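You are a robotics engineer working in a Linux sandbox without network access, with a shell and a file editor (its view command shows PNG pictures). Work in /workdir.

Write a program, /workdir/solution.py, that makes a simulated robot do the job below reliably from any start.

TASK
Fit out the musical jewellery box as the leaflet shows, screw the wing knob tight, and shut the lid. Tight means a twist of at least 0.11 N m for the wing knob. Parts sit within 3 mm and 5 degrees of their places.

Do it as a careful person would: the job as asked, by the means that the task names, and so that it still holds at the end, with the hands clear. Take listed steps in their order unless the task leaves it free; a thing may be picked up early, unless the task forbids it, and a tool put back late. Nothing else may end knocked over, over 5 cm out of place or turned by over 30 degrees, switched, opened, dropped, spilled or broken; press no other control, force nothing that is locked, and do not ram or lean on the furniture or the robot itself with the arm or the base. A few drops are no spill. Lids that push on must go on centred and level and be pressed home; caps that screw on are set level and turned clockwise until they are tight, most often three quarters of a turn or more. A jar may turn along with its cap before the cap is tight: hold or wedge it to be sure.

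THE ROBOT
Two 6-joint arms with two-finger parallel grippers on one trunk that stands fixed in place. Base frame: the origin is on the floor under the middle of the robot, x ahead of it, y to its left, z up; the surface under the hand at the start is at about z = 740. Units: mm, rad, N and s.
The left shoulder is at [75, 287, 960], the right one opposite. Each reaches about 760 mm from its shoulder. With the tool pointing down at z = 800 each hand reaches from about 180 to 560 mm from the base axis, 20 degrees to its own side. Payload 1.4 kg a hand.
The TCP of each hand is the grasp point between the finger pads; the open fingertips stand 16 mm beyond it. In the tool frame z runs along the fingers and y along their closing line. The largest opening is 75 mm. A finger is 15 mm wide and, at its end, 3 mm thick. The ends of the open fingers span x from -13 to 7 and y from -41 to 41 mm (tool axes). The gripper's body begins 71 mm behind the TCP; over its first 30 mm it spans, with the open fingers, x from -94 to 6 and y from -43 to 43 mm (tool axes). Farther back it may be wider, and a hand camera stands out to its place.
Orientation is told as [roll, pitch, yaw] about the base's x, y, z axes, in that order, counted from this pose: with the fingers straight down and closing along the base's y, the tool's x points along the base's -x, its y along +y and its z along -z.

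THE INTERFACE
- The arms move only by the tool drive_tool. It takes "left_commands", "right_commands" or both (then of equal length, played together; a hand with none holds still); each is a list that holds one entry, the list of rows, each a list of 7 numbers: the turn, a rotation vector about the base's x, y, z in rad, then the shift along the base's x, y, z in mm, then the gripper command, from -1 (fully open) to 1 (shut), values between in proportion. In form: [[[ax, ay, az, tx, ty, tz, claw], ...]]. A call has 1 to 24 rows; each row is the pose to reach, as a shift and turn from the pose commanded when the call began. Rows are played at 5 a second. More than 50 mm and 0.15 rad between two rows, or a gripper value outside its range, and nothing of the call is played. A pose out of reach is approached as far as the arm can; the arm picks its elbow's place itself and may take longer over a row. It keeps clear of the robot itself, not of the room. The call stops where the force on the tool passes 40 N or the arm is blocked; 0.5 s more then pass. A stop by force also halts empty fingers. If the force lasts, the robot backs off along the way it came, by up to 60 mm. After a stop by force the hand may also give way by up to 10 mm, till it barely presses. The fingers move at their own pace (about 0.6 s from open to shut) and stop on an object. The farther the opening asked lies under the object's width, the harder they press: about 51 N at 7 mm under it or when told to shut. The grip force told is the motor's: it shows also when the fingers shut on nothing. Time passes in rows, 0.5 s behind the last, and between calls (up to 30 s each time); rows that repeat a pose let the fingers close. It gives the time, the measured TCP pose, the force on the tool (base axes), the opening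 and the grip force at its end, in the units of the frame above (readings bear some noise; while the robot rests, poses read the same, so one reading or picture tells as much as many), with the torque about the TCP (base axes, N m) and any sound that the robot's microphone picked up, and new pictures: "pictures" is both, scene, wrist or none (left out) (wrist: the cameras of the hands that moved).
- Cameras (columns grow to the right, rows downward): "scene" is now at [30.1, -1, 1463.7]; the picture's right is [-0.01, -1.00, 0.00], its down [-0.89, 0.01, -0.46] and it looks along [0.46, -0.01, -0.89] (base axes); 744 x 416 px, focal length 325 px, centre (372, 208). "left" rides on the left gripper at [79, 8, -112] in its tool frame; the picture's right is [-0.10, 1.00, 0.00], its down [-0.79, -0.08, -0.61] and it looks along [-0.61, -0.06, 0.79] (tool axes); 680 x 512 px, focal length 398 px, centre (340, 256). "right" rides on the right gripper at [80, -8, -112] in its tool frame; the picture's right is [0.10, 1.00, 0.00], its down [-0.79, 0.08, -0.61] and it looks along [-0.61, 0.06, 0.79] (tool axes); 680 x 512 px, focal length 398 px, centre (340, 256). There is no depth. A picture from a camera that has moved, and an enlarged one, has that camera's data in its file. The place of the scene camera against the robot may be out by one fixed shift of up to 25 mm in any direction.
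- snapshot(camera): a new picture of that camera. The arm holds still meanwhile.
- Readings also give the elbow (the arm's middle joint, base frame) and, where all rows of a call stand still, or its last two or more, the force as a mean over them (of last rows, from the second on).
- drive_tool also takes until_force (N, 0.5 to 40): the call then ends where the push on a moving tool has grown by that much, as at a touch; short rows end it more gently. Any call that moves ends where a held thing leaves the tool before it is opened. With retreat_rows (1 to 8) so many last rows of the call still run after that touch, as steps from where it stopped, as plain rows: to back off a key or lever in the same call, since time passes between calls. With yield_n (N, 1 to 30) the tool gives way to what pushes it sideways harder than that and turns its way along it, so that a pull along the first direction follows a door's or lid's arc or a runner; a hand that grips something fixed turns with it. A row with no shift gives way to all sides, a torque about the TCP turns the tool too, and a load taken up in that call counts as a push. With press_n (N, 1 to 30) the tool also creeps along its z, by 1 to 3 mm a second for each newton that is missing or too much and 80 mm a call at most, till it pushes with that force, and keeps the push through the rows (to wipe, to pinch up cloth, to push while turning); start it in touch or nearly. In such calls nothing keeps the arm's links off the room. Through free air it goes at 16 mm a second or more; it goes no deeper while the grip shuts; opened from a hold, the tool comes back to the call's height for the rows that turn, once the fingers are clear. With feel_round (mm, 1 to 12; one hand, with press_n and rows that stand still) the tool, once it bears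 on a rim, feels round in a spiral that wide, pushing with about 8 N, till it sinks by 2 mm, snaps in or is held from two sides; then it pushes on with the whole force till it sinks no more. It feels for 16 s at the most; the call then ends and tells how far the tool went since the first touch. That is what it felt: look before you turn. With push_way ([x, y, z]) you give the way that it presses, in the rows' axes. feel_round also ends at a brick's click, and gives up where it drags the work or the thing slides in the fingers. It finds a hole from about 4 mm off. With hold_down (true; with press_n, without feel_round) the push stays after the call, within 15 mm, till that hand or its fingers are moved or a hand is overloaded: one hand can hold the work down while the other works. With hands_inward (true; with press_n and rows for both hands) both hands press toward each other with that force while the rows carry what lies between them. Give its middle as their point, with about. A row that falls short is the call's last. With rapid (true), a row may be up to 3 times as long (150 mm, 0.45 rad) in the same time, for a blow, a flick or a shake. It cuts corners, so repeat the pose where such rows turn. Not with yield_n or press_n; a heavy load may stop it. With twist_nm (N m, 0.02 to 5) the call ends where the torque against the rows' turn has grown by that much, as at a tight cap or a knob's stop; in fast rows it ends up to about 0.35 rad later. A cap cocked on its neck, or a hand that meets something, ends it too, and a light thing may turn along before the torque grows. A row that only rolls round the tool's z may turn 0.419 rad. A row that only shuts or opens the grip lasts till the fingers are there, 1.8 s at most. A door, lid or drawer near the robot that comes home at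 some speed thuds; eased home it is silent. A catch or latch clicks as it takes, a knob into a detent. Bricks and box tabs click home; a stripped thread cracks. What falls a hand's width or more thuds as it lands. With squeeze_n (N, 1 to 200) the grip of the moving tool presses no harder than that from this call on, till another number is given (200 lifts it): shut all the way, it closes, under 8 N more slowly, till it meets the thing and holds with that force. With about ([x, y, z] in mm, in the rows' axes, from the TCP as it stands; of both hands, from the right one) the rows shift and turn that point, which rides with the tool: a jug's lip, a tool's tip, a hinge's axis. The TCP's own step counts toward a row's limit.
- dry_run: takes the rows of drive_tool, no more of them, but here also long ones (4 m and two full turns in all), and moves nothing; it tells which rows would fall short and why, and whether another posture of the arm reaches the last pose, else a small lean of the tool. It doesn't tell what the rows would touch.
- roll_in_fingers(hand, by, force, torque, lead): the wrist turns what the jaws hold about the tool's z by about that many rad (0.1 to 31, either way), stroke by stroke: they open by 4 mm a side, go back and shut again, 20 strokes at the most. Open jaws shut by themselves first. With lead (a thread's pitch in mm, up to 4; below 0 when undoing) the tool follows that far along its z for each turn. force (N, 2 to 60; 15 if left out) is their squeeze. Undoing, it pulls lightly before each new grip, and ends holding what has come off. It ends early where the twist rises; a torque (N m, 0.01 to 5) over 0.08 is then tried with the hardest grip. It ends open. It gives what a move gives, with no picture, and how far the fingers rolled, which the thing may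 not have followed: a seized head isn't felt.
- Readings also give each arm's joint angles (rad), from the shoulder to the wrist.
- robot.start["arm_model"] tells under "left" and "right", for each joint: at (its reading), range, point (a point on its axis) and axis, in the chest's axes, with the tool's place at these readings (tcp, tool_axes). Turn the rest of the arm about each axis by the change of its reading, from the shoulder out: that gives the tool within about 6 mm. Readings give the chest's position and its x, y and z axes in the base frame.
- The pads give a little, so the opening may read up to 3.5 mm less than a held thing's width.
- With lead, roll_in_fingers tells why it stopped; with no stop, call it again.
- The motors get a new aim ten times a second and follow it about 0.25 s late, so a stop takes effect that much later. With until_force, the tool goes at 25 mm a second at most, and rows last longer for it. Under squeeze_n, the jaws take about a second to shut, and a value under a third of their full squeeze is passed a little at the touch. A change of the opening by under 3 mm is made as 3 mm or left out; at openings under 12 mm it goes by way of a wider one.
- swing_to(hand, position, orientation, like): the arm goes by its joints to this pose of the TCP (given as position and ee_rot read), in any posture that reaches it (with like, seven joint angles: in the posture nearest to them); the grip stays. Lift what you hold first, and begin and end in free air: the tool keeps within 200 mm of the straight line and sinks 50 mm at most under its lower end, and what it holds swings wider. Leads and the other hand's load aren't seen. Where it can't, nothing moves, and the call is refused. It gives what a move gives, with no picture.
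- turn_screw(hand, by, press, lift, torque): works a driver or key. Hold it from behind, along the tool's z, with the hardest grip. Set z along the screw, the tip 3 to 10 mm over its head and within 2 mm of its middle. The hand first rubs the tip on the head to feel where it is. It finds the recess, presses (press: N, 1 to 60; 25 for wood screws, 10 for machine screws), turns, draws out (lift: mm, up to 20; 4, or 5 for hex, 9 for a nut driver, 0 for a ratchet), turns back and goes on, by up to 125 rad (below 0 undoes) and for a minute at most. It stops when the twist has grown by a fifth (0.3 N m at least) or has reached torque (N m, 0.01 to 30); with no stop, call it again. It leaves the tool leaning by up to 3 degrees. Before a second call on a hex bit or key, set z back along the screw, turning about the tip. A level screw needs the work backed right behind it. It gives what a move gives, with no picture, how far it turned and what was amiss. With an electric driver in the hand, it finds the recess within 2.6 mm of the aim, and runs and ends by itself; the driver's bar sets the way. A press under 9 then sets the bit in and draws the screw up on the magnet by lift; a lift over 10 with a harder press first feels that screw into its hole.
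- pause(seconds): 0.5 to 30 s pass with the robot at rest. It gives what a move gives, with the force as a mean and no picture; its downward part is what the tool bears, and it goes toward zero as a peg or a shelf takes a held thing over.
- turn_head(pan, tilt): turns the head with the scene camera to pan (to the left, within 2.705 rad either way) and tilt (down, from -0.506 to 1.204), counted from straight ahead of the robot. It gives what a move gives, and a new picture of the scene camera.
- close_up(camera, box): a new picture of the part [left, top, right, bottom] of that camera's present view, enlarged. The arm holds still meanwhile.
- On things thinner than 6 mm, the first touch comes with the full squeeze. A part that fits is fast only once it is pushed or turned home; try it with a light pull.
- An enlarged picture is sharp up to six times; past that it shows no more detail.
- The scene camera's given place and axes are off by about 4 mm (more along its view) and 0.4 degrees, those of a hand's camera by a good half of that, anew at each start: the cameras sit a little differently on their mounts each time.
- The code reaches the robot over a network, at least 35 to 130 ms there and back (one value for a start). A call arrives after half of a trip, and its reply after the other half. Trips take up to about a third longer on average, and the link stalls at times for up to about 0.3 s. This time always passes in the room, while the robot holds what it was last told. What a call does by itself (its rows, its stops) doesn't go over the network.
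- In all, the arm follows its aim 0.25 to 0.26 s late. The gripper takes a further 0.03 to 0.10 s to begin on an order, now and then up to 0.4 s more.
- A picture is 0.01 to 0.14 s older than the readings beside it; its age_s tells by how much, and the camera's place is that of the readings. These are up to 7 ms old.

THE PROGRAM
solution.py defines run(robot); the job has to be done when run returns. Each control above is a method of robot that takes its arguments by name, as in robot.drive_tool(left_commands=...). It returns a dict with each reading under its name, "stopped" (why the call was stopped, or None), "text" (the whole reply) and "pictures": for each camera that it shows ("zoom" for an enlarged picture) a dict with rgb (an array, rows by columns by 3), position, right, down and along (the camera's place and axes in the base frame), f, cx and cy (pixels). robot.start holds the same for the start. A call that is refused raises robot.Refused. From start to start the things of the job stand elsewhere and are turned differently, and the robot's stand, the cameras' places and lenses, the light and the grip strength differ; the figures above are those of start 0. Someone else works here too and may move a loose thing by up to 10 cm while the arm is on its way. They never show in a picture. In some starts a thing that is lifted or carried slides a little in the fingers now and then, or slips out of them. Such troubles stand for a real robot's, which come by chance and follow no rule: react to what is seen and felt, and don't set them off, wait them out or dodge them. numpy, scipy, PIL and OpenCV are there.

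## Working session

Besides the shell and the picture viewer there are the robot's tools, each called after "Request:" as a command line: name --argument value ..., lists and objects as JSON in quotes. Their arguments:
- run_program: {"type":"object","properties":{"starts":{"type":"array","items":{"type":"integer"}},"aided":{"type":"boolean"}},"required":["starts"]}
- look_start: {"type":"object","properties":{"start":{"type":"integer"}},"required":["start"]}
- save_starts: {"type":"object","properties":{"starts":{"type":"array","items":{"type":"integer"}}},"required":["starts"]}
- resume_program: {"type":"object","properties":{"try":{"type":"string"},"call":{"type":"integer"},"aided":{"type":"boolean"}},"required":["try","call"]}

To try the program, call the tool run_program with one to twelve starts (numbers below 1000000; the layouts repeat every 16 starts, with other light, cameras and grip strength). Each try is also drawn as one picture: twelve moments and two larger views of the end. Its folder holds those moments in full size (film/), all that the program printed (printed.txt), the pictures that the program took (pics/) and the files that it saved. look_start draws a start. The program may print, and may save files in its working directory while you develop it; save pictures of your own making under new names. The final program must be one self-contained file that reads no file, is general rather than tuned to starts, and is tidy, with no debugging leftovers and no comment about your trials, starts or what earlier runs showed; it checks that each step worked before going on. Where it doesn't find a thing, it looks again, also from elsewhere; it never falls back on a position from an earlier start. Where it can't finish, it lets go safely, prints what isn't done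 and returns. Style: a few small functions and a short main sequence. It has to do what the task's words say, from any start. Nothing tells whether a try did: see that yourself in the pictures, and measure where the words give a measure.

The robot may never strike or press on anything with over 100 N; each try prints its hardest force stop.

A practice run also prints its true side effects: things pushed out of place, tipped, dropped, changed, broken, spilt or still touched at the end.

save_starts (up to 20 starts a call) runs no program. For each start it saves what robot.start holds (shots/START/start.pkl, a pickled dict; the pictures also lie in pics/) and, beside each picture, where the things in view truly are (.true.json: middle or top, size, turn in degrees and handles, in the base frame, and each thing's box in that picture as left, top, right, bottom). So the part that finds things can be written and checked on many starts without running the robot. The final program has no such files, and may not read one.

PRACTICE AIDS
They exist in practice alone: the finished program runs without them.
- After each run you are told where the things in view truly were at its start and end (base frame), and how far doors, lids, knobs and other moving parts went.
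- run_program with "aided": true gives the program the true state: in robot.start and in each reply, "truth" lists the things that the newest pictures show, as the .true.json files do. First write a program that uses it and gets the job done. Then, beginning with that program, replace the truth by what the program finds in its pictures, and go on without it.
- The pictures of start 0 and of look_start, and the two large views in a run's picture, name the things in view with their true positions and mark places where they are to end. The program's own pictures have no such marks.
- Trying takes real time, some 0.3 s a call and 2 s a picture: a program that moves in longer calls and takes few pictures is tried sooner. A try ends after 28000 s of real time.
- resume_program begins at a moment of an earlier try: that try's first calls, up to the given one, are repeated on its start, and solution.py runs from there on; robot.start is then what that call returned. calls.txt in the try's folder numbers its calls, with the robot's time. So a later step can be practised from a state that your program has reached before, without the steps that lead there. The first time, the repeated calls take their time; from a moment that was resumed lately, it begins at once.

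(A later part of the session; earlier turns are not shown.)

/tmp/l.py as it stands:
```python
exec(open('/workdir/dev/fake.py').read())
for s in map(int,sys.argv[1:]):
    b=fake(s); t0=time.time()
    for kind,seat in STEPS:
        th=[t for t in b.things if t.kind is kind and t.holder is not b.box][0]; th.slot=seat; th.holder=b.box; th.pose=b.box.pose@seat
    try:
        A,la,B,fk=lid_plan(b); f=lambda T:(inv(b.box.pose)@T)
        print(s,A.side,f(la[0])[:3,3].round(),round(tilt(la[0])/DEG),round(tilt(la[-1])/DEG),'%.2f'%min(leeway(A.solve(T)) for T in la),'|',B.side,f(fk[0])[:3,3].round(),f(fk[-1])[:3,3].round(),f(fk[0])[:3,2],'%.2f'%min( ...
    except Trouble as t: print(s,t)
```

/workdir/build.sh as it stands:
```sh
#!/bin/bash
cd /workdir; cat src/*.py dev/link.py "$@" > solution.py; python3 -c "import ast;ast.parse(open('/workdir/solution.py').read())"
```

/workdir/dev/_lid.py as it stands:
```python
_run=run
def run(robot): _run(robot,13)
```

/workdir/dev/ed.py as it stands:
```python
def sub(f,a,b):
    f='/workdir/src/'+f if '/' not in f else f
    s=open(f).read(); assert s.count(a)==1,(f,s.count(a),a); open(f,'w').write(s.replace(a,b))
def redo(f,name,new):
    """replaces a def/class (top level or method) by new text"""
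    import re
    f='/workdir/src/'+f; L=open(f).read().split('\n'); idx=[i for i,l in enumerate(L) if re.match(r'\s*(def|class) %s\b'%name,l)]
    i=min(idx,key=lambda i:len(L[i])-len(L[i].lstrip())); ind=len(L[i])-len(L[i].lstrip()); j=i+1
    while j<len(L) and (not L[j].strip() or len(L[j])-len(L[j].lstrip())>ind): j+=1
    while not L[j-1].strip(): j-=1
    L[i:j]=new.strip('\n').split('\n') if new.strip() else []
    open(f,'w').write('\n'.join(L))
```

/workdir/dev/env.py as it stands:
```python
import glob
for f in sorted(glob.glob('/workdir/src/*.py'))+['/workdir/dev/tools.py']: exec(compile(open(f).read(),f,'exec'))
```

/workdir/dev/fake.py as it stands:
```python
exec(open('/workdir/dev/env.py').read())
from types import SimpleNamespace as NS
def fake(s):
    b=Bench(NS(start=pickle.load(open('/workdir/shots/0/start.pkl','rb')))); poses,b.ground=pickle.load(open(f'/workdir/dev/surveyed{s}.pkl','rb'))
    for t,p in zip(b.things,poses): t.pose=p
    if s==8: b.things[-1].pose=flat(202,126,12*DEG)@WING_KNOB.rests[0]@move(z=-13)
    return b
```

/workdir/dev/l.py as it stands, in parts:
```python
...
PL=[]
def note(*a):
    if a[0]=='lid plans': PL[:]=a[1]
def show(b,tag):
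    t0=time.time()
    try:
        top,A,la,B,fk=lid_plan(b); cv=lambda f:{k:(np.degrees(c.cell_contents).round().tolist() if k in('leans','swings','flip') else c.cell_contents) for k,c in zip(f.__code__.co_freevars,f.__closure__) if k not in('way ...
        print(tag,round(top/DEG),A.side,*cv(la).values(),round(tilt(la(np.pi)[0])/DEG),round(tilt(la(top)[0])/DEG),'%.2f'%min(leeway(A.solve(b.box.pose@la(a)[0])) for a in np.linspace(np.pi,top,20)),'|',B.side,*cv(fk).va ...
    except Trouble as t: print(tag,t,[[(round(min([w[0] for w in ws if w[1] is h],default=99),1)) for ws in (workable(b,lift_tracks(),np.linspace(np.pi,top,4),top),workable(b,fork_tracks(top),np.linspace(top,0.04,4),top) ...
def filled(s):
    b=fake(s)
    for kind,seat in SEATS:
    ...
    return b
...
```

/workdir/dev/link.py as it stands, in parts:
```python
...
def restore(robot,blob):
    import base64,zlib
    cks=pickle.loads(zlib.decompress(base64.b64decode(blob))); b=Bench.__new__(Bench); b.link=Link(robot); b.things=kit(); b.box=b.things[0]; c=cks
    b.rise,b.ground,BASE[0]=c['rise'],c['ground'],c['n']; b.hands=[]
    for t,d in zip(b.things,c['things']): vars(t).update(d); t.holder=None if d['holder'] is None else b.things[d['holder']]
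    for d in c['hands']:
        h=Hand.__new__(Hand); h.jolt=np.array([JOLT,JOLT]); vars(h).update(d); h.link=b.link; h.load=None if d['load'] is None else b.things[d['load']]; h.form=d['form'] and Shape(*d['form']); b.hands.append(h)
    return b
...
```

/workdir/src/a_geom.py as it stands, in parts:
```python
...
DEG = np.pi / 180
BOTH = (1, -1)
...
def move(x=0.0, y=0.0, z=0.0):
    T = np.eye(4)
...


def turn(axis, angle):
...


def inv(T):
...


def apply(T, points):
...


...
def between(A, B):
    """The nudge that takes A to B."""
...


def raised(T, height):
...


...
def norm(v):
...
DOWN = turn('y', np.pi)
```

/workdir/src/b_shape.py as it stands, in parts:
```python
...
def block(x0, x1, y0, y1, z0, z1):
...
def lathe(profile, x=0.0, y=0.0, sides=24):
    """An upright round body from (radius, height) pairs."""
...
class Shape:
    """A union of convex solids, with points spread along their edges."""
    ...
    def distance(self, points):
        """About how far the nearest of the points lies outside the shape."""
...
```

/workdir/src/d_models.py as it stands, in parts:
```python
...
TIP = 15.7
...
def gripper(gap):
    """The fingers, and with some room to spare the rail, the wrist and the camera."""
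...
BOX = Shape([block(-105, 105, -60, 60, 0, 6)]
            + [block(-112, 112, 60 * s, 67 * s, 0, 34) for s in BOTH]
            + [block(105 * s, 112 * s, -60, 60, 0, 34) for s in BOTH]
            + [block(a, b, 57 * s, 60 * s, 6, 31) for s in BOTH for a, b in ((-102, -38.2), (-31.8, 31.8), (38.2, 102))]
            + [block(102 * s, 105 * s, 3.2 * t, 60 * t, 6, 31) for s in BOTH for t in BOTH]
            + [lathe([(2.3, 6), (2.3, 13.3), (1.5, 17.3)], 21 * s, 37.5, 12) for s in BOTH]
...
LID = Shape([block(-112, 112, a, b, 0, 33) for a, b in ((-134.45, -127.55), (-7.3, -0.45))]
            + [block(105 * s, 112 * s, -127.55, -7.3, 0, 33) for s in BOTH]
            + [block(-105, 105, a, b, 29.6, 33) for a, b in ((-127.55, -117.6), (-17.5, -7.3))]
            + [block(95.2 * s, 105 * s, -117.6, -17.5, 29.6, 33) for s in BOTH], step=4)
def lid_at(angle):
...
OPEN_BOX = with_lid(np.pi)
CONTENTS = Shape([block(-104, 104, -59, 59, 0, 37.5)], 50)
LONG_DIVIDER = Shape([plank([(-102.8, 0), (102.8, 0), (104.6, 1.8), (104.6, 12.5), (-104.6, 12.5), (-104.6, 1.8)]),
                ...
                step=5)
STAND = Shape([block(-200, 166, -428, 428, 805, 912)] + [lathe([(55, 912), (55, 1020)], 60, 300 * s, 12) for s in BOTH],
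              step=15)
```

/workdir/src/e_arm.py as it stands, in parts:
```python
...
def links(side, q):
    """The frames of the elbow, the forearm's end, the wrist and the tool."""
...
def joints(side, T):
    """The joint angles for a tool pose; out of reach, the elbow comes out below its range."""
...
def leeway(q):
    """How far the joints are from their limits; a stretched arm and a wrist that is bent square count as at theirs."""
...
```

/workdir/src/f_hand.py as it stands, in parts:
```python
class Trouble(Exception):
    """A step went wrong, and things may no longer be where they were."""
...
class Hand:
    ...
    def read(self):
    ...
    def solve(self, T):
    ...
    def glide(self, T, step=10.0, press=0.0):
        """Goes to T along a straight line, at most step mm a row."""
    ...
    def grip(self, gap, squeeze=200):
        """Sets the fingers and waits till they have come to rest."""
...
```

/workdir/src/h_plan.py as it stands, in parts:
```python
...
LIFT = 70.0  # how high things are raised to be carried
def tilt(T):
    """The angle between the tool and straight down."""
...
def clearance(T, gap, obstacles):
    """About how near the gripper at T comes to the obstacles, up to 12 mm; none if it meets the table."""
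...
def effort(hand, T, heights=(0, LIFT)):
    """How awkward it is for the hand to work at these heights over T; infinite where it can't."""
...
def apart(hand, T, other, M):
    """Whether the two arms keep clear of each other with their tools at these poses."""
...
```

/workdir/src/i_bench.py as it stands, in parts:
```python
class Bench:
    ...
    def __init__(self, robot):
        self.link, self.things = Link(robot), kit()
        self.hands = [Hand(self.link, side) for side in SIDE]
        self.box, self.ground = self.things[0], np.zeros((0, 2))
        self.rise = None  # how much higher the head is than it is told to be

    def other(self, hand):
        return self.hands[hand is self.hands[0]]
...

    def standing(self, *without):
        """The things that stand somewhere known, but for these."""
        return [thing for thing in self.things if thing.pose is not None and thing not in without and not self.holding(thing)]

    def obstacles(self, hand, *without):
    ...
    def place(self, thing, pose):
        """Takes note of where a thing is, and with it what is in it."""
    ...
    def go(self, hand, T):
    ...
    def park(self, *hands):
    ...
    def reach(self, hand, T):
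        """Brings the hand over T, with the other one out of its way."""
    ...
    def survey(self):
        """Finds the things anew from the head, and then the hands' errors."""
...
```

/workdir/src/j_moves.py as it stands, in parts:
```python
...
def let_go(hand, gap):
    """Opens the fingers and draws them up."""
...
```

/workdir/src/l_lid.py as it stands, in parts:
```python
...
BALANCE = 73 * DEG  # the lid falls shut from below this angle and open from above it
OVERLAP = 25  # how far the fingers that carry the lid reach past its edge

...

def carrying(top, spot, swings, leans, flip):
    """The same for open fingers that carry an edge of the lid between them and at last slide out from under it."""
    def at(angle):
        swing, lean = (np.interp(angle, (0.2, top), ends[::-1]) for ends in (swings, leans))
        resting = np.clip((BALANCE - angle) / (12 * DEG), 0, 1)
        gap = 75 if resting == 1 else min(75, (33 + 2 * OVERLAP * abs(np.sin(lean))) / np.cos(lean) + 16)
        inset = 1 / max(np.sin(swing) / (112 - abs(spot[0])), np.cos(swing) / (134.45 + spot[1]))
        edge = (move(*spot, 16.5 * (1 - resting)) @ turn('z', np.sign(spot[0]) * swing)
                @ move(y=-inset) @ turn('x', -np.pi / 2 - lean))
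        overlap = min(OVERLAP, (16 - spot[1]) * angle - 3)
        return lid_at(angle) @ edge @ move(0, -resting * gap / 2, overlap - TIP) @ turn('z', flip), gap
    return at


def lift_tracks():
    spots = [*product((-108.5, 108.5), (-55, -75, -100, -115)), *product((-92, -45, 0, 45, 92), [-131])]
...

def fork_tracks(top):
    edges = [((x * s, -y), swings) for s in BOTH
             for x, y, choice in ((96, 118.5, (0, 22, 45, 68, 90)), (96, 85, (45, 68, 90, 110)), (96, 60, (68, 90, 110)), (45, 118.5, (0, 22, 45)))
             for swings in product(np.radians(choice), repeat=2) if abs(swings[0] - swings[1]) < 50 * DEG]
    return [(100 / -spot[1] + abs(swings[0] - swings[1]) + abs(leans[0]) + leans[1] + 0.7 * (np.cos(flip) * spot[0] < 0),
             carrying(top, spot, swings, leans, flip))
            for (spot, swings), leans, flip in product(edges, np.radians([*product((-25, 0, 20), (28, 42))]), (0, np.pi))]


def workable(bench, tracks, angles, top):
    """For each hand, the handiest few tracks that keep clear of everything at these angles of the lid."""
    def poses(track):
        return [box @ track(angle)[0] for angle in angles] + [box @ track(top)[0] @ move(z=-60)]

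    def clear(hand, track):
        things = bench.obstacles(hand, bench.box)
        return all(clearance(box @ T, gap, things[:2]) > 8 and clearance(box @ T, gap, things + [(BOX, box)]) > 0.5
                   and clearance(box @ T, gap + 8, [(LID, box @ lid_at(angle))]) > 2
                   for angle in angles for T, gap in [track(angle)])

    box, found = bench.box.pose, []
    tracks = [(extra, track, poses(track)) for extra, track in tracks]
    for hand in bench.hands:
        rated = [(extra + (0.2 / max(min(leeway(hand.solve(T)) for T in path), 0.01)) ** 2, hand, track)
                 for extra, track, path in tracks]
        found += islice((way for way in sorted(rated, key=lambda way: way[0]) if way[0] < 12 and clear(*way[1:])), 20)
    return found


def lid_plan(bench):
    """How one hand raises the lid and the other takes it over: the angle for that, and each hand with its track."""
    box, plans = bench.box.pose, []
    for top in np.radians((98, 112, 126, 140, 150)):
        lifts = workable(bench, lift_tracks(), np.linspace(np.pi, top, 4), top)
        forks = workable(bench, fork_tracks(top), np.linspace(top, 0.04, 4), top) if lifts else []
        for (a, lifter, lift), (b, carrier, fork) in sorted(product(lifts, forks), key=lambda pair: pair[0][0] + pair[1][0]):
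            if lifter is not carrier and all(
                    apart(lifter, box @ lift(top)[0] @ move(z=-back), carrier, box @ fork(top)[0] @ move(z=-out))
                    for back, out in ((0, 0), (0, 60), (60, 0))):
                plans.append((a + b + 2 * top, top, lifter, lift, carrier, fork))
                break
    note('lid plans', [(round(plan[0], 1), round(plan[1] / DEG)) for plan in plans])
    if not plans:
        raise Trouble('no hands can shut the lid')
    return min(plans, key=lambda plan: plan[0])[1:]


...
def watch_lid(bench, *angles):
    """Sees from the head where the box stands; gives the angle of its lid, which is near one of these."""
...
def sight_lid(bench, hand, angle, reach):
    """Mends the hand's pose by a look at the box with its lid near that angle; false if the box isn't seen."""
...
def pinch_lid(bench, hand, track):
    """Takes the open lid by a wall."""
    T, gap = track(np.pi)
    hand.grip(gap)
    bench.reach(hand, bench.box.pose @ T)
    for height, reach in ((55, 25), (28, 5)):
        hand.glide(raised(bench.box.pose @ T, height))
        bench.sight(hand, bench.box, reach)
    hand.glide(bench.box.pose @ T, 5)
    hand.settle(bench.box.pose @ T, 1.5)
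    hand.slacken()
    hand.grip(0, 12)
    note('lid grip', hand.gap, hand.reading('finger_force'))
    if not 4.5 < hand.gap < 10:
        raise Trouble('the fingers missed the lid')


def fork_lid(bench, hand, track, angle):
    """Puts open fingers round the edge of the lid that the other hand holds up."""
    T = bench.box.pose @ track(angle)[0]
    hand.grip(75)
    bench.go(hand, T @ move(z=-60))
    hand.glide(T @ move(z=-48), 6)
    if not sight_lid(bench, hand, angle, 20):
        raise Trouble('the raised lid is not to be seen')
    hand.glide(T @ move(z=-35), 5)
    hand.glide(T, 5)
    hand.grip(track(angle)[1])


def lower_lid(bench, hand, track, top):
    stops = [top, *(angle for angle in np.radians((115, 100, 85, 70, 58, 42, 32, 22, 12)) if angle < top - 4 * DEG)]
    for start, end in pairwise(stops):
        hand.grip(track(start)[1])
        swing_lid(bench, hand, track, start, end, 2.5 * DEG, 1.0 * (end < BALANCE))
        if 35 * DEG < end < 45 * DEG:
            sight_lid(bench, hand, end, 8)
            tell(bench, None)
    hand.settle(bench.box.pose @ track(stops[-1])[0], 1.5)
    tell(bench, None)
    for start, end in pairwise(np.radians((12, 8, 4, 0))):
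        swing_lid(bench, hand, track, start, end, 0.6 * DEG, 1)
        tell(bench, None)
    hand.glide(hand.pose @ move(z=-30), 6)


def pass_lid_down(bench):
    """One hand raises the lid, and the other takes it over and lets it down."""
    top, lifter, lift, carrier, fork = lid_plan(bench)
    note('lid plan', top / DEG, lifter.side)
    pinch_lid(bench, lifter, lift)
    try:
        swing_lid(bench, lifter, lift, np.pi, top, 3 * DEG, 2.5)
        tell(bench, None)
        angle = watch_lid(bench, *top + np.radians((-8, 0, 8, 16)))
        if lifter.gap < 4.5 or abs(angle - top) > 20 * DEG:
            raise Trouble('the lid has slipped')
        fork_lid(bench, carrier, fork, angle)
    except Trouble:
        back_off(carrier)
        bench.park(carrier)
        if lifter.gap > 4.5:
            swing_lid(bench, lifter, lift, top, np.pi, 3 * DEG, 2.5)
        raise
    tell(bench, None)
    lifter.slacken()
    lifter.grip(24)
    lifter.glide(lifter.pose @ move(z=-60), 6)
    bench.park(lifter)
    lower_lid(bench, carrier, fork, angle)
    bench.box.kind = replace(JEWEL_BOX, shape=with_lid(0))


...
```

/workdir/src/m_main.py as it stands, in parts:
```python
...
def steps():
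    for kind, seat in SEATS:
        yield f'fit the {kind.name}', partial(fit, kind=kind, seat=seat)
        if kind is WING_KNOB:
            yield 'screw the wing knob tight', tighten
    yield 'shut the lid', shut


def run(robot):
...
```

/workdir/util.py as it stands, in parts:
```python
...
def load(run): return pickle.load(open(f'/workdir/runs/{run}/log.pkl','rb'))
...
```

```bash
cd /workdir && cp -r src old/src_291830 && python3 - <<'E'
exec(open('/workdir/dev/ed.py').read())
sub('d_models.py',"CONTENTS = Shape([block(-104, 104, -59, 59, 0, 37.5)], 50)","CONTENTS = Shape([block(-104, 104, -59, 59, 0, 37.5), block(-14, 14, 24, 51, 37.5, 60)], 10)")
redo('l_lid.py','carrying','''
def carrying(top, spot, swings, leans, flip):
    """The same for open fingers that carry an edge of the lid between them and at last slide out from under it."""
    def at(angle):
        swing, lean = (np.interp(angle, (0.2, top), ends[::-1]) for ends in (swings, leans))
        tipped = np.clip((BALANCE - angle) / (12 * DEG), 0, 1)
        gap = min(75, 33 * np.cos(lean) + (OVERLAP + 33 * abs(np.sin(lean))) * abs(np.tan(lean)) + 12)
        inset = 1 / max(np.sin(swing) / (112 - abs(spot[0])), np.cos(swing) / (134.45 + spot[1]))
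        edge = (move(*spot, 33 * (1 - tipped)) @ turn('z', np.sign(spot[0]) * swing)
                @ move(y=-inset) @ turn('x', -np.pi / 2 - lean))
        across = np.interp(tipped, (0, 1), (gap / 2 - 4 - OVERLAP * max(0, np.tan(lean)), -gap / 2))
        overlap = min(OVERLAP, (16 - spot[1]) * angle - 3)
        return lid_at(angle) @ edge @ move(0, across, overlap - TIP) @ turn('z', flip), gap
    return at
''')
redo('l_lid.py','workable','''
def workable(bench, box, tracks, top, end):
    """The handiest tracks, each with its cost and hand, that keep clear of everything from the angle top to end."""
    def stances(track, count):
        T, gap = track(top)
        return [(T @ move(z=-BACK), gap, top)] + [(*track(angle), angle) for angle in np.linspace(top, end, count)]

    def cost(hand, poses):
        return (0.2 / max(min(leeway(hand.solve(box @ T)) for T, _, _ in poses), 0.01)) ** 2

    def clear(hand, poses):
        things = bench.obstacles(hand, bench.box, *bench.contents()) + [(BOX, box), (CONTENTS, box)]
        return cost(hand, poses) < 12 and all(
            clearance(box @ T, gap, things[:2]) > 6 and clearance(box @ T, gap, things[2:]) > 0.5
            and clearance(box @ T, gap + 8, [(LID, box @ lid_at(angle))]) > 2 for T, gap, angle in poses)

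    rated = sorted(((extra + cost(hand, poses), hand, track) for extra, track in tracks for poses in [stances(track, 4)]
                    for hand in bench.hands), key=lambda way: way[0])
    return [way for hand in bench.hands for way in islice(
        (way for way in rated if way[1] is hand and way[0] < 12 and clear(hand, stances(way[2], 2 + int(5 * abs(top - end))))), 40)]
''')
redo('l_lid.py','lid_plan','''
def lid_plan(bench, box):
    """How one hand raises the lid and the other takes it over: the cost, the angle for that, and each hand with its track."""
    best = [np.inf]
    for top in np.radians((98, 112, 126, 140, 152)):
        lifts = workable(bench, box, lift_tracks(), top, np.pi)
        forks = workable(bench, box, fork_tracks(top), top, 0.04) if lifts else []
        for (a, lifter, lift), (b, carrier, fork) in sorted(product(lifts, forks), key=lambda pair: pair[0][0] + pair[1][0]):
            if a + b + 2 * top < best[0] and lifter is not carrier and all(
                    apart(lifter, box @ lift(top)[0] @ move(z=-back), carrier, box @ fork(top)[0] @ move(z=-out))
                    for back, out in ((0, 0), (0, BACK), (BACK, 0))):
                best = a + b + 2 * top, top, lifter, lift, carrier, fork
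    note('lid plan', box[:2, 3].round(), best[0], best[1:] and (round(best[1] / DEG), best[2].side))
    return best
''')
sub('l_lid.py',"OVERLAP = 25  # how far the fingers that carry the lid reach past its edge","OVERLAP = 24  # how far the fingers that carry the lid reach past its edge\nBACK = 55  # how far a hand draws back to be clear of the lid")
sub('l_lid.py',"hand.grip(0, 12)","hand.grip(0, 30)")
redo('l_lid.py','fork_lid','''
def fork_lid(bench, hand, track, angle):
    """Puts open fingers round the edge of the lid that the other hand holds up."""
    T, gap = track(angle)
    T = bench.box.pose @ T
    hand.grip(75)
    bench.go(hand, T @ move(z=-BACK))
    hand.glide(T @ move(z=10 - BACK), 6)
    if not sight_lid(bench, hand, angle, 20):
        raise Trouble('the raised lid is not to be seen')
    hand.glide(T @ move(z=20 - BACK), 5)
    hand.glide(T, 5)
    hand.grip(gap)
''')
sub('l_lid.py',"(115, 100, 85, 70, 58, 42, 32, 22, 12)","(135, 118, 100, 85, 70, 58, 42, 32, 22, 12)")
sub('l_lid.py','''def pass_lid_down(bench):
    """One hand raises the lid, and the other takes it over and lets it down."""
    top, lifter, lift, carrier, fork = lid_plan(bench)
    note('lid plan', top / DEG, lifter.side)
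''','''def pass_lid_down(bench, top, lifter, lift, carrier, fork):
    """One hand raises the lid, and the other takes it over and lets it down."""
''')
sub('l_lid.py',"lifter.glide(lifter.pose @ move(z=-60), 6)","lifter.glide(lifter.pose @ move(z=-BACK), 6)")
redo('l_lid.py','shut','''
def lid_angle(bench):
    if bench.box.pose is None:
        bench.survey()
    bench.park(*bench.hands)
    return watch_lid(bench, 0, 10 * DEG, np.pi)


def nearer_places(bench):
    """Poses to which the open box can be drawn toward the robot, along one of its sides."""
    box = bench.box.pose
    way = min((s * box[:3, k] for k in (0, 1) for s in BOTH), key=lambda axis: axis[0])
    others = np.vstack([apply(t.pose, t.kind.shape.points) for t in bench.standing(bench.box, *bench.contents())])
    return list(takewhile(lambda T: T[0, 3] > 360 and OPEN_BOX.distance(apply(inv(T), others[others[:, 0] < box[0, 3] + 100])) > 5,
                          (move(*way * distance) @ box for distance in (28, 60, 90, 120, 150))))


def draw_box(bench, goal):
    """Slides the box to the goal by its lid."""
    ways = [(cost + effort(hand, goal @ track(np.pi)[0]), hand, track)
            for cost, hand, track in workable(bench, bench.box.pose, lift_tracks(), 170 * DEG, np.pi)]
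    cost, hand, track = min(ways, key=lambda way: way[0], default=(np.inf, None, None))
    if cost == np.inf:
        raise Trouble('the box cannot be drawn nearer')
    pinch_lid(bench, hand, track)
    bench.home = bench.box.pose if bench.home is None else bench.home
    hand.glide(raised(goal @ track(np.pi)[0], 2), 4)
    bench.place(bench.box, goal)
    let_go(hand, 24)


def shut(bench):
    """Shuts the lid; a box that stands too far off for that is first drawn nearer."""
    while lid_angle(bench) > np.pi / 2:
        plan, goal = lid_plan(bench, bench.box.pose), None
        bound = plan[0] - 2.5
        for T in nearer_places(bench):
            if bound > 8 and (cost := lid_plan(bench, T)[0]) < bound:
                bound, goal = cost - 1.5, T
        if goal is not None:
            draw_box(bench, goal)
        elif plan[0] < np.inf:
            pass_lid_down(bench, *plan[1:])
            break
        else:
            raise Trouble('no hands can shut the lid')
    if lid_angle(bench) > 2.5 * DEG:
        raise Trouble('the lid is not shut')


def push_back(bench):
    """Pushes the shut box back to where it stood, if it was drawn nearer."""
    for _ in range(4):
        away = np.zeros(2) if bench.home is None else apply(inv(bench.box.pose), bench.home[:3, 3])[:2]
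        if norm(away) < 35:
            return
        quarter = round(np.arctan2(away[1], away[0]) * 2 / np.pi)
        face = bench.box.pose @ turn('z', quarter * np.pi / 2) @ move((-120, -75)[quarter % 2], 0, 22)
        ways = [(hand, [face @ move(along) @ turn('y', -lean) @ turn('z', roll) @ DOWN @ move(z=-TIP)
                        for along in (-20, abs(away).max() - 12)])
                for hand, lean, roll in product(bench.hands, np.radians((20, 30)), np.radians((-90, 90)))]
        hand, (start, end) = min(ways, key=lambda way: sum(
            effort(way[0], T) + 100 * (clearance(T, 12, bench.obstacles(way[0])[:2]) < 8) for T in way[1]))
        hand.grip(12)
        bench.reach(hand, start)
        hand.glide(start)
        hand.glide(end, 5)
        bench.place(bench.box, move(*between(start, end)[:3] - 20 * face[:3, 0]) @ bench.box.pose)
        hand.glide(move(*-20 * face[:3, 0]) @ end)
        hand.glide(raised(hand.pose, LIFT))
        lid_angle(bench)
    raise Trouble('the box does not go back')
''')
sub('i_bench.py',"""        self.rise = None  # how much higher the head is than it is told to be
""","""        self.rise = None  # how much higher the head is than it is told to be
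        self.home = None  # where the box stood, once it has been drawn away from there
""")
sub('i_bench.py',"""    def standing(self, *without):""","""    def contents(self):
        return [thing for thing in self.things if thing.holder is self.box]

    def standing(self, *without):""")
sub('m_main.py',"""    yield 'shut the lid', shut
""","""    yield 'shut the lid', shut
    yield 'put the box back', push_back
""")
sub('/workdir/dev/link.py',"b.hands=[]","b.hands=[]; b.home=None")
s=open('dev/l.py').read()
s=s.replace("top,A,la,B,fk=lid_plan(b);","cost,top,A,la,B,fk=lid_plan(b,b.box.pose);").replace("[(float(a),b) for a,b in PL]","'%.1f'%cost")
import re
s=re.sub(r"    except Trouble as t:.*","    except ValueError as t: print(tag,'none',len(nearer_places(b)),flush=True)",s)
open('dev/l.py','w').write(s)
E
./build.sh dev/_lid.py; (python3 dev/l.py 0 1 2 3 4 5 6 7 > /tmp/l1 & python3 dev/l.py 8 9 10 11 12 13 14 15 > /tmp/l2; wait); cat /tmp/l1 /tmp/l2 | sed 's/np.float64//g'
```

```text
0 140 right 0.0 (108.5, -115) 30 70 0.19 | left 180.0 [-25.0, 42.0] (-96, -118.5) [90.0, 45.0] 0.10 12.7 4s
1 126 right 0.0 (108.5, -100) 18 72 0.36 | left 180.0 [-25.0, 42.0] (-96, -118.5) [68.0, 68.0] 0.28 7.6 8s
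2 140 right 0.0 (108.5, -115) 30 70 0.22 | left 180.0 [-25.0, 42.0] (-96, -118.5) [90.0, 45.0] 0.11 12.2 4s
3 112 right 180.0 (45, -131) 18 69 0.26 | left 180.0 [0.0, 28.0] (-96, -118.5) [90.0, 90.0] 0.17 7.7 10s
4 none 5
5 112 left 180.0 (-45, -131) 54 77 0.27 | right 180.0 [-25.0, 42.0] (96, -118.5) [45.0, 45.0] 0.32 8.2 15s
6 none 4
7 140 right 0.0 (108.5, -115) 30 70 0.16 | left 180.0 [-25.0, 42.0] (-96, -118.5) [90.0, 45.0] 0.10 13.6 5s
8 126 left 180.0 (-45, -131) 36 62 0.49 | right 180.0 [-25.0, 28.0] (96, -85) [45.0, 68.0] 0.19 9.2 13s
9 126 right 0.0 (108.5, -100) 18 72 0.26 | left 180.0 [-25.0, 42.0] (-96, -118.5) [68.0, 68.0] 0.28 7.9 5s
10 112 right 0.0 (0, -131) 30 71 0.40 | left 0.0 [0.0, 28.0] (-96, -60) [68.0, 90.0] 0.09 12.9 9s
11 none 4
12 none 3
13 112 left 180.0 (-45, -131) 54 77 0.29 | right 180.0 [-25.0, 42.0] (96, -85) [45.0, 90.0] 0.20 9.4 12s
14 152 right 0.0 (108.5, -100) 30 58 0.22 | left 180.0 [-25.0, 28.0] (-96, -118.5) [90.0, 68.0] 0.21 9.5 4s
15 none 4
```

```bash
cd /workdir && cat > /tmp/t.py <<'E'
src=open('/workdir/dev/l.py').read().split('if 1:')[0]; exec(src)
s=int(sys.argv[1]); b=filled(s); box=b.box.pose; rng=np.random.default_rng(0)
cv=lambda f:[(np.degrees(c.cell_contents).round().tolist() if k in('leans','swings','flip') else c.cell_contents) for k,c in zip(f.__code__.co_freevars,f.__closure__) if k not in('way','top')]
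for top in np.radians((98,112,126,140,152,162)):
    tr=[]
    for k in range(5000):
        x,y,lo,hi=[(96,118.5,-15,120),(96,85,45,125),(96,60,55,125),(45,118.5,-30,45)][rng.integers(4)]; sw=rng.uniform(lo,hi,2)
        tr.append((0.5*abs(sw[0]-sw[1])*DEG,carrying(top,(x*rng.choice(BOTH),-y),sw*DEG,np.radians((rng.uniform(-42,30),rng.uniform(22,48))),rng.choice((0,np.pi)))))
    L=workable(b,box,lift_tracks(),top,np.pi); F=workable(b,box,tr,top,0.04)
    print(s,round(top/DEG),[(h.side,round(min([w[0] for w in L if w[1] is h],default=99),1)) for h in b.hands])
    for h in b.hands:
        ok=[w for w in F if w[1] is h]
        if ok:
            pair=next((w for w in ok if any(l[1] is not h and all(apart(l[1],box@l[2](top)[0]@move(z=-u),h,box@w[2](top)[0]@move(z=-v)) for u,v in((0,0),(0,55),(55,0))) for l in L)),None)
            print('   ',h.side,round(ok[0][0],1),cv(ok[0][2]),'| PAIR',pair and (round(pair[0],1),cv(pair[2])),flush=True)
E
python3 /tmp/t.py 6 > /tmp/l1 & python3 /tmp/t.py 10 > /tmp/l2; wait; cat /tmp/l1 /tmp/l2 | sed 's/np.float64//g'
```

```text
6 98 [('left', 99), ('right', 99)]
    left 0.3 [0.0, [-33.0, 28.0], (np.int64(96), -118.5), [45.0, 55.0]] | PAIR None
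    right 0.4 [0.0, [-7.0, 43.0], (np.int64(96), -118.5), [64.0, 79.0]] | PAIR None
6 112 [('left', 99), ('right', 1.2)]
    left 0.4 [0.0, [-34.0, 42.0], (np.int64(96), -118.5), [55.0, 40.0]] | PAIR None
    right 0.4 [0.0, [-20.0, 44.0], (np.int64(96), -118.5), [60.0, 65.0]] | PAIR None
6 126 [('left', 99), ('right', 0.8)]
    left 0.5 [0.0, [-38.0, 36.0], (np.int64(96), -118.5), [73.0, 62.0]] | PAIR None
    right 0.4 [0.0, [-31.0, 46.0], (np.int64(96), -118.5), [73.0, 62.0]] | PAIR None
6 140 [('left', 99), ('right', 0.6)]
    left 1.0 [0.0, [-38.0, 28.0], (np.int64(96), -118.5), [90.0, 13.0]] | PAIR None
    right 0.3 [0.0, [-41.0, 48.0], (np.int64(96), -118.5), [55.0, 61.0]] | PAIR None
6 152 [('left', 99), ('right', 0.5)]
    left 1.7 [0.0, [-37.0, 46.0], (np.int64(96), -118.5), [94.0, 50.0]] | PAIR None
    right 0.4 [0.0, [-38.0, 47.0], (np.int64(96), -118.5), [70.0, 75.0]] | PAIR None
6 162 [('left', 1.6), ('right', 0.4)]
    left 2.6 [0.0, [-40.0, 43.0], (np.int64(96), -118.5), [103.0, -7.0]] | PAIR None
    right 0.5 [0.0, [-26.0, 41.0], (np.int64(96), -118.5), [52.0, 60.0]] | PAIR None
10 98 [('left', 99), ('right', 99)]
    left 0.8 [0.0, [-8.0, 26.0], (np.int64(-96), -85), [49.0, 65.0]] | PAIR None
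    right 2.1 [180.0, [17.0, 28.0], (np.int64(96), -60), [61.0, 92.0]] | PAIR None
10 112 [('left', 1.4), ('right', 0.6)]
    left 1.0 [0.0, [-3.0, 30.0], (np.int64(-96), -85), [57.0, 66.0]] | PAIR ((1.0), [0.0, [-3.0, 30.0], (np.int64(-96), -85), [57.0, 66.0]])
10 126 [('left', 0.8), ('right', 0.5)]
    left 5.5 [0.0, [-13.0, 24.0], (np.int64(-96), -118.5), [57.0, 89.0]] | PAIR ((5.5), [0.0, [-13.0, 24.0], (np.int64(-96), -118.5), [57.0, 89.0]])
10 140 [('left', 0.6), ('right', 0.5)]
10 152 [('left', 0.6), ('right', 0.5)]
10 162 [('left', 0.5), ('right', 0.5)]
```

```bash
cd /workdir && python3 - <<'E'
exec(open('/workdir/dev/ed.py').read())
redo('l_lid.py','fork_tracks','''
def fork_tracks(top):
    choices = {(96, 118.5): (0, 20, 40, 55, 70, 85, 100), (96, 85): (45, 57, 70, 85, 100), (96, 60): (68, 90, 110),
               (45, 118.5): (0, 22, 45)}
    edges = [((x * s, -y), swings) for s in BOTH for (x, y), choice in choices.items()
             for swings in product(np.radians(choice), repeat=2) if abs(swings[0] - swings[1]) < 50 * DEG]
    return [(100 / -spot[1] + abs(swings[0] - swings[1]) + abs(leans[0]) + leans[1] + 0.7 * (np.cos(flip) * spot[0] < 0),
             carrying(top, spot, swings, leans, flip))
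            for (spot, swings), leans, flip in product(edges, np.radians([*product((-38, -24, -5, 18), (28, 42))]), (0, np.pi))]
''')
sub('l_lid.py',"abs(top - end))))), 40)]","abs(top - end))))), 100)]")
E
./build.sh dev/_lid.py; (python3 dev/l.py 0 1 2 3 4 5 6 7 > /tmp/l1 & python3 dev/l.py 8 9 10 11 12 13 14 15 > /tmp/l2; wait); cat /tmp/l1 /tmp/l2 | sed 's/np.float64//g'
```

```text
0 140 right 0.0 (108.5, -115) 30 70 0.19 | left 180.0 [-38.0, 28.0] (-96, -118.5) [85.0, 55.0] 0.19 9.8 7s
1 126 right 0.0 (108.5, -100) 18 72 0.36 | left 180.0 [-24.0, 42.0] (-96, -118.5) [70.0, 70.0] 0.26 7.7 20s
2 140 right 0.0 (108.5, -115) 30 70 0.22 | left 180.0 [-38.0, 42.0] (-96, -118.5) [85.0, 40.0] 0.20 10.1 7s
3 112 right 180.0 (45, -131) 18 69 0.26 | left 180.0 [-5.0, 28.0] (-96, -85) [70.0, 85.0] 0.24 7.6 27s
4 none 5
5 126 right 0.0 (108.5, -100) 18 72 0.35 | left 180.0 [-24.0, 42.0] (-96, -118.5) [85.0, 85.0] 0.24 7.6 35s
6 none 4
7 140 left 0.0 (-108.5, -115) 30 70 0.27 | right 0.0 [-38.0, 28.0] (96, -118.5) [85.0, 55.0] 0.14 10.0 10s
8 126 left 180.0 (-45, -131) 36 62 0.49 | right 180.0 [-24.0, 28.0] (96, -85) [57.0, 70.0] 0.19 9.0 29s
9 126 right 0.0 (108.5, -100) 18 72 0.26 | left 180.0 [-24.0, 28.0] (-96, -118.5) [70.0, 70.0] 0.31 7.6 13s
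10 112 right 0.0 (45, -131) 18 69 0.38 | left 0.0 [-5.0, 28.0] (-96, -85) [57.0, 70.0] 0.19 8.3 21s
11 none 4
12 140 right 0.0 (108.5, -115) 30 70 0.26 | left 180.0 [-38.0, 28.0] (-96, -118.5) [100.0, 55.0] 0.21 9.5 6s
13 112 left 180.0 (-45, -131) 54 77 0.29 | right 180.0 [-24.0, 42.0] (96, -85) [45.0, 85.0] 0.21 9.2 29s
14 152 right 0.0 (108.5, -100) 30 58 0.22 | left 180.0 [-24.0, 28.0] (-96, -118.5) [85.0, 70.0] 0.20 9.5 8s
15 none 4
```

```bash
cd /workdir && cat > /tmp/t.py <<'E'
src=open('/workdir/dev/l.py').read().split('if 1:')[0]; exec(src)
b=filled(6); box=b.box.pose=move(*eval(sys.argv[1]))@b.box.pose; b.place(b.box,box)
cv=lambda f:[(np.degrees(c.cell_contents).round().tolist() if k in('leans','swings','flip') else c.cell_contents) for k,c in zip(f.__code__.co_freevars,f.__closure__) if k not in('way','top')]
for top in np.radians((126,140,152,162)):
    L=workable(b,box,lift_tracks(),top,np.pi); F=workable(b,box,fork_tracks(top),top,0.04)
    out=[]
    for (a,A,la),(c,B,fk) in product(L,F):
        if A is B: continue
        T,M=box@la(top)[0],box@fk(top)[0]
        ch=[np.array([f[:3,3] for f in links(h.side,h.solve(p))]) for h,p in ((A,T),(B,M))]
        u,v=(np.linspace(c_[:-1],c_[1:],6).reshape(-1,3) for c_ in ch)
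        out.append((np.linalg.norm(u[:,None]-v,axis=2).min(),a+c,A,la,B,fk,T,M,ch))
    out.sort(key=lambda o:-o[0]); print('top',round(top/DEG),len(L),len(F),len(out))
    n=0
    for d,cost,A,la,B,fk,T,M,ch in out[:250]:
        cl=[round(clearance(T@move(z=-u),30,[(gripper(75),M@move(z=-v))])) for u,v in ((0,0),(60,0),(0,60))]
        if min(cl)>5 or n==0: n+=1; print('  ',round(d),round(cost,1),cl,A.side,cv(la),round(tilt(la(np.pi)[0])/DEG),cv(fk),*([ch[0][1:].round().tolist(),ch[1][1:].round().tolist()] if n==2 else []))
        if n>2: break
E
python3 /tmp/t.py 0,0 > /tmp/l1 & python3 /tmp/t.py 25,25 > /tmp/l2; wait; cat /tmp/l1 /tmp/l2
```

```text
top 126 35 79 770
   118 4.2 [-17, -17, -16] right [0.0, (-45, -131)] 36 [0.0, [-38.0, 28.0], (96, -118.5), [85.0, 55.0]]
top 140 58 58 290
   121 3.7 [-17, -8, -12] right [0.0, (-45, -131)] 30 [0.0, [-38.0, 28.0], (96, -118.5), [85.0, 55.0]]
   100 5.5 [10, 10, 12] right [0.0, (-92, -131)] 30 [0.0, [-38.0, 28.0], (96, -118.5), [85.0, 55.0]] [[523.0, -96.0, 1051.0], [551.0, -84.0, 984.0], [605.0, -186.0, 856.0]] [[278.0, -136.0, 1002.0], [304.0, -187.0, 954.0], [432.0, -198.0, 840.0]]
   100 5.7 [10, 10, 12] right [0.0, (-92, -131)] 30 [0.0, [-38.0, 28.0], (96, -118.5), [85.0, 40.0]]
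top 152 80 46 0
top 162 100 37 111
   77 5.4 [12, 12, 12] left [0.0, (108.5, -55)] 30 [0.0, [-5.0, 28.0], (96, -118.5), [40.0, 55.0]]
   77 5.6 [12, 12, 12] left [0.0, (108.5, -55)] 30 [0.0, [-5.0, 42.0], (96, -118.5), [40.0, 55.0]] [[362.0, -22.0, 987.0], [396.0, -58.0, 932.0], [405.0, -152.0, 788.0]] [[304.0, -362.0, 910.0], [358.0, -376.0, 861.0], [417.0, -226.0, 800.0]]
   77 5.9 [12, 12, 12] left [0.0, (108.5, -55)] 30 [0.0, [-5.0, 42.0], (96, -118.5), [40.0, 70.0]]
top 126 24 137 888
   129 4.9 [-12, -16, 12] right [0.0, (-92, -131)] 42 [0.0, [-38.0, 28.0], (96, -118.5), [100.0, 70.0]]
top 140 46 103 782
   147 4.1 [-12, -16, 12] right [0.0, (-92, -131)] 42 [0.0, [-38.0, 28.0], (96, -118.5), [100.0, 70.0]]
top 152 68 87 680
   153 4.0 [-12, -16, 12] right [0.0, (-92, -131)] 42 [0.0, [-38.0, 28.0], (96, -118.5), [100.0, 55.0]]
top 162 89 73 551
   153 4.1 [-12, -16, 12] right [0.0, (-92, -131)] 42 [0.0, [-38.0, 28.0], (96, -118.5), [100.0, 70.0]]
   136 7.5 [9, 12, 12] right [0.0, (-92, -131)] 30 [0.0, [-38.0, 28.0], (96, -118.5), [100.0, 70.0]] [[550.0, -147.0, 1036.0], [583.0, -137.0, 970.0], [632.0, -184.0, 812.0]] [[296.0, -146.0, 953.0], [321.0, -194.0, 903.0], [458.0, -193.0, 799.0]]
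   136 7.7 [9, 12, 12] right [0.0, (-92, -131)] 30 [0.0, [-38.0, 28.0], (96, -118.5), [100.0, 55.0]]
```

```bash
cd /workdir && cat > /tmp/t.py <<'E'
src=open('/workdir/dev/l.py').read().split('if 1:')[0]; exec(src)
b=filled(6); box=b.box.pose; h=b.hands[0]; things=b.obstacles(h,b.box,*b.contents())+[(BOX,box),(CONTENTS,box)]
for top,sw,le in ((152,(85,45),(-24,28)),(152,(100,55),(-24,28)),(152,(100,55),(-38,28)),(140,(100,55),(-24,28)),(140,(100,55),(-10,28)),(126,(100,55),(-5,28))):
    top*=DEG; f=carrying(top,(96,-118.5),np.radians(sw),np.radians(le),0); print(round(top/DEG),sw,le)
    for T,gap,a in [(f(top)[0]@move(z=-55),75,top)]+[(*f(a),a) for a in np.linspace(top,0.04,6)][:4]:
        print('   ',round(a/DEG),h.solve(box@T).round(2),round(leeway(h.solve(box@T)),2),round(clearance(box@T,gap,things[:2])),round(clearance(box@T,gap,things[2:])),round(clearance(box@T,gap+8,[(LID,box@lid_at(a))])))
E
python3 /tmp/t.py
```

```text
152 (85, 45) (-24, 28)
    152 [ 1.27  1.3   0.7   0.49  2.62 -0.2 ] 0.07 -21 12 12
    152 [ 1.19  1.49  0.39  0.48  2.56 -0.31] -0.08 12 12 7
    122 [1.17 1.06 1.09 0.15 2.65 0.15] 0.18 12 12 6
    92 [1.12 0.75 1.48 0.18 2.61 0.73] 0.21 12 12 8
    62 [1.   0.48 1.87 0.06 2.36 1.13] 0.33 12 12 4
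152 (100, 55) (-24, 28)
    152 [ 1.27  1.07  1.37 -0.36  2.52 -0.64] 0.25 -40 12 12
    152 [ 1.19  1.22  1.14 -0.33  2.44 -0.71] 0.29 9 12 7
    122 [ 1.19  1.04  1.43 -0.65  2.64 -0.34] 0.19 6 12 7
    92 [ 1.16  0.78  1.68 -0.45  2.76  0.38] 0.13 2 12 8
    62 [ 1.06  0.53  1.92 -0.14  2.59  1.13] 0.22 12 12 4
152 (100, 55) (-38, 28)
    152 [ 1.19  0.95  1.37 -0.08  2.25 -0.56] 0.38 8 12 12
    152 [ 1.13  1.14  1.11 -0.04  2.2  -0.61] 0.28 12 12 5
    122 [ 1.14  0.93  1.55 -0.58  2.42 -0.28] 0.3 8 12 7
    92 [ 1.13  0.73  1.82 -0.66  2.6   0.27] 0.21 4 12 7
    62 [ 1.05  0.51  2.03 -0.37  2.54  1.  ] 0.24 12 12 4
140 (100, 55) (-24, 28)
    140 [ 1.26  0.96  1.59 -0.63  2.49 -0.58] 0.27 -38 12 12
    140 [ 1.17  1.1   1.37 -0.58  2.41 -0.63] 0.31 7 12 7
    112 [ 1.17  0.95  1.59 -0.81  2.62 -0.24] 0.2 4 12 7
    85 [ 1.14  0.71  1.82 -0.56  2.73  0.47] 0.15 3 12 8
    57 [ 1.04  0.5   2.01 -0.24  2.55  1.16] 0.24 12 12 3
140 (100, 55) (-10, 28)
    140 [ 1.31  1.2   1.39 -0.97  2.73 -0.83] 0.15 -53 12 12
    140 [ 1.22  1.29  1.21 -0.88  2.63 -0.84] 0.19 0 12 7
    112 [ 1.21  1.09  1.42 -0.91  2.84 -0.37] 0.09 3 12 8
    85 [ 1.16  0.77  1.63 -0.16  2.86  0.72] 0.08 6 12 8
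    57 [1.04 0.53 1.88 0.   2.58 1.29] 0.22 12 12 3
126 (100, 55) (-5, 28)
    126 [ 1.31  1.24  1.43 -1.35  2.79 -0.89] 0.11 -51 12 12
    126 [ 1.22  1.27  1.3  -1.2   2.7  -0.83] 0.16 -3 12 7
    101 [ 1.2   1.03  1.54 -1.04  2.9  -0.24] 0.06 -2 12 8
    77 [ 1.14  0.7   1.7  -0.08  2.85  0.95] 0.08 11 12 7
    52 [ 1.02  0.5   1.96 -0.05  2.54  1.36] 0.24 12 12 3
```

```bash
cd /workdir && cat > /tmp/t.py <<'E'
exec(open('/workdir/dev/env.py').read())
np.set_printoptions(suppress=True,linewidth=200,precision=0)
D=pickle.load(open('/tmp/D.pkl','rb')); H=np.array([d[1] for d in D])
G=gripper(75); pts=np.vstack([G.points,G.corners]); P=np.array([apply(T,pts) for T,_ in D])
for z1,r,x in product((912,880,865),(55,90,110),(166,)):
    E=np.maximum(np.array([-200,-428,805])-P,P-np.array([x,428,z1])).max(2)
    C=np.maximum(np.hypot(P[...,0]-60,P[...,1]-300)-r,np.maximum(P[...,2]-1020,850-P[...,2]))
    d=np.minimum(E,C).min(1)
    print(z1,r,x,np.sort(d[H])[-10:],np.percentile(d[H],[25,50]),'free',np.percentile(d[~H],[0,25,50]))
    if (z1,r)==(880,90):
        for i in np.argsort(-d*H)[:5]: j=np.minimum(E,C)[i].argmin(); print('    ',d[i].round(),pts[j].round(),P[i,j].round(),D[i][0][:3,3].round(),joints('left',D[i][0]).round(1).tolist())
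E
python3 /tmp/t.py
```

```text
912 55 166 [-1. -1.  0.  1.  1.  2.  2.  3.  3.  3.] [-29. -19.] free [-52. -35. -11.]
912 90 166 [-1. -1. -1. -1.  0.  1.  1.  2.  3.  3.] [-36. -22.] free [-52. -35. -20.]
912 110 166 [-1. -1. -1. -1.  0.  1.  1.  2.  3.  3.] [-45. -24.] free [-52. -38. -24.]
880 55 166 [1. 1. 1. 2. 2. 2. 2. 3. 3. 3.] [-18.  -8.] free [-24. -10.   6.]
880 90 166 [0. 0. 1. 1. 1. 1. 2. 2. 3. 3.] [-27. -13.] free [-28. -15.  -5.]
     3.0 [-19. -42.  -7.] [169. 429. 863.] [190. 469. 851.] [-0.5, 0.2, 2.3, 1.0, 1.9, -1.4]
     3.0 [  8. -54. -40.] [169. 429. 825.] [198. 447. 766.] [-1.3, 0.8, 2.2, 0.9, 0.7, -1.2]
     2.0 [ 6. 40. 16.] [168. 269. 842.] [211. 277. 846.] [-0.3, 0.0, 2.5, 0.9, 1.4, 1.2]
     2.0 [-96. -64. -66.] [168. 295. 836.] [220. 410. 796.] [-0.0, 0.3, 2.6, 0.6, 2.0, -1.6]
     1.0 [  8. -43. -10.] [167. 107. 809.] [192. 143. 798.] [0.8, 0.5, 2.2, 0.8, 1.5, 0.3]
880 110 166 [-1. -1.  0.  0.  1.  1.  1.  2.  3.  3.] [-32. -17.] free [-48. -21. -11.]
865 55 166 [ 2.  2.  3.  3.  3.  3.  5.  6.  8. 13.] [-16.  -4.] free [-9.  1. 10.]
865 90 166 [1. 1. 1. 1. 2. 2. 2. 3. 3. 3.] [-25.  -8.] free [-28.  -6.   2.]
865 110 166 [0. 1. 1. 1. 1. 1. 1. 2. 3. 3.] [-30. -16.] free [-48. -21.  -4.]
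```

```bash
cd /workdir && python3 - <<'E'
exec(open('/workdir/dev/ed.py').read())
sub('d_models.py',"block(-200, 166, -428, 428, 805, 912)","block(-200, 167, -430, 430, 805, 875)")
sub('d_models.py',"lathe([(55, 912), (55, 1020)]","lathe([(65, 875), (65, 1020)]")
E
./build.sh dev/_lid.py; (python3 dev/l.py 6 8 > /tmp/l1 & python3 dev/l.py 10 13 > /tmp/l2; wait); cat /tmp/l1 /tmp/l2 | sed 's/np.float64//g'
```

```text
6 none 4
8 112 left 180.0 (-45, -131) 42 74 0.43 | right 180.0 [-24.0, 42.0] (96, -118.5) [40.0, 85.0] 0.22 8.7 30s
10 112 right 0.0 (45, -131) 18 69 0.38 | left 0.0 [-5.0, 28.0] (-96, -85) [57.0, 70.0] 0.19 8.3 19s
13 112 right 0.0 (45, -131) 6 68 0.32 | left 180.0 [-5.0, 28.0] (-96, -85) [70.0, 85.0] 0.18 7.9 27s
```

```bash
cd /workdir && cat > /tmp/t.py <<'E'
src=open('/workdir/dev/l.py').read().split('if 1:')[0]; exec(src)
b=filled(6); box=b.box.pose=move(*eval(sys.argv[1]))@b.box.pose; b.place(b.box,box)
cv=lambda f:[(np.degrees(c.cell_contents).round().tolist() if k in('leans','swings','flip') else c.cell_contents) for k,c in zip(f.__code__.co_freevars,f.__closure__) if k not in('way','top')]
for top in np.radians((140,152,162)):
    L=workable(b,box,lift_tracks(),top,np.pi); F=workable(b,box,fork_tracks(top),top,0.04)
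    out=[]
    for (a,A,la),(c,B,fk) in product(L,F):
        if A is B: continue
        ds=[]
        for u,v in ((0,0),(55,0),(0,55)):
            T,M=box@la(top)[0]@move(z=-u),box@fk(top)[0]@move(z=-v)
            ch=[np.array([f[:3,3] for f in links(h.side,h.solve(p))[:3]]) for h,p in ((A,T),(B,M))]
            u,v=(np.linspace(c_[:-1],c_[1:],8).reshape(-1,3) for c_ in ch); ds.append(np.linalg.norm(u[:,None]-v,axis=2).min())
        out.append((min(ds),a+c,A,la,B,fk,box@la(top)[0],box@fk(top)[0],ch))
    out.sort(key=lambda o:-o[0]); print('top',round(top/DEG),len(L),len(F),len(out))
    n=0
    for d,cost,A,la,B,fk,T,M,ch in out[:400]:
        cl=[round(clearance(T@move(z=-u),30,[(gripper(75),M@move(z=-v))])) for u,v in ((0,0),(55,0),(0,55))]
        if min(cl)>3: n+=1; print('  ',round(d),round(cost,1),cl,A.side,cv(la),round(tilt(la(np.pi)[0])/DEG),cv(fk))
        if n>2: break
E
python3 /tmp/t.py 0,0 > /tmp/l1 & python3 /tmp/t.py -28,0 > /tmp/l2; wait; cat /tmp/l1 /tmp/l2
```

```text
top 140 58 74 696
   144 5.9 [9, 11, 12] right [0.0, (-92, -131)] 30 [0.0, [-38.0, 28.0], (96, -118.5), [100.0, 55.0]]
   144 6.5 [9, 11, 12] right [0.0, (-92, -131)] 30 [0.0, [-38.0, 42.0], (96, -118.5), [100.0, 55.0]]
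   132 4.9 [4, 12, 12] right [0.0, (-45, -131)] 24 [0.0, [-24.0, 28.0], (96, -118.5), [85.0, 40.0]]
top 152 80 54 160
   155 4.6 [9, 11, 12] right [0.0, (-92, -131)] 30 [0.0, [-38.0, 28.0], (96, -118.5), [100.0, 55.0]]
   155 5.3 [9, 11, 12] right [0.0, (-92, -131)] 30 [0.0, [-38.0, 42.0], (96, -118.5), [100.0, 55.0]]
top 162 100 47 329
   320 5.9 [12, 12, 12] left [0.0, (108.5, -55)] 30 [0.0, [-5.0, 28.0], (96, -118.5), [20.0, 55.0]]
   320 6.2 [12, 12, 12] left [0.0, (108.5, -55)] 30 [0.0, [-5.0, 42.0], (96, -118.5), [20.0, 55.0]]
   320 6.5 [12, 12, 12] left [0.0, (108.5, -55)] 30 [0.0, [-5.0, 42.0], (96, -118.5), [20.0, 70.0]]
top 140 61 70 854
   170 5.4 [9, 11, 12] right [0.0, (-92, -131)] 30 [0.0, [-38.0, 42.0], (96, -118.5), [100.0, 55.0]]
   153 4.3 [4, 12, 12] right [0.0, (-45, -131)] 24 [0.0, [-24.0, 28.0], (96, -118.5), [85.0, 40.0]]
   153 5.0 [4, 12, 12] right [0.0, (-45, -131)] 24 [0.0, [-24.0, 42.0], (96, -118.5), [85.0, 40.0]]
top 152 87 48 511
   300 15.4 [12, 12, 12] left [0.0, (108.5, -75)] 24 [0.0, [-5.0, 42.0], (96, -118.5), [0.0, 40.0]]
   299 11.9 [12, 12, 12] left [0.0, (108.5, -75)] 24 [0.0, [-5.0, 42.0], (96, -118.5), [20.0, 55.0]]
   299 12.2 [12, 12, 12] left [0.0, (108.5, -75)] 24 [0.0, [-5.0, 42.0], (96, -118.5), [20.0, 70.0]]
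top 162 106 40 240
   321 5.8 [12, 12, 12] left [0.0, (108.5, -55)] 30 [0.0, [-5.0, 42.0], (96, -118.5), [20.0, 55.0]]
   321 6.0 [12, 12, 12] left [0.0, (108.5, -55)] 30 [0.0, [-5.0, 42.0], (96, -118.5), [20.0, 70.0]]
   321 7.5 [12, 12, 12] left [0.0, (108.5, -55)] 30 [0.0, [-5.0, 42.0], (96, -118.5), [20.0, 40.0]]
```

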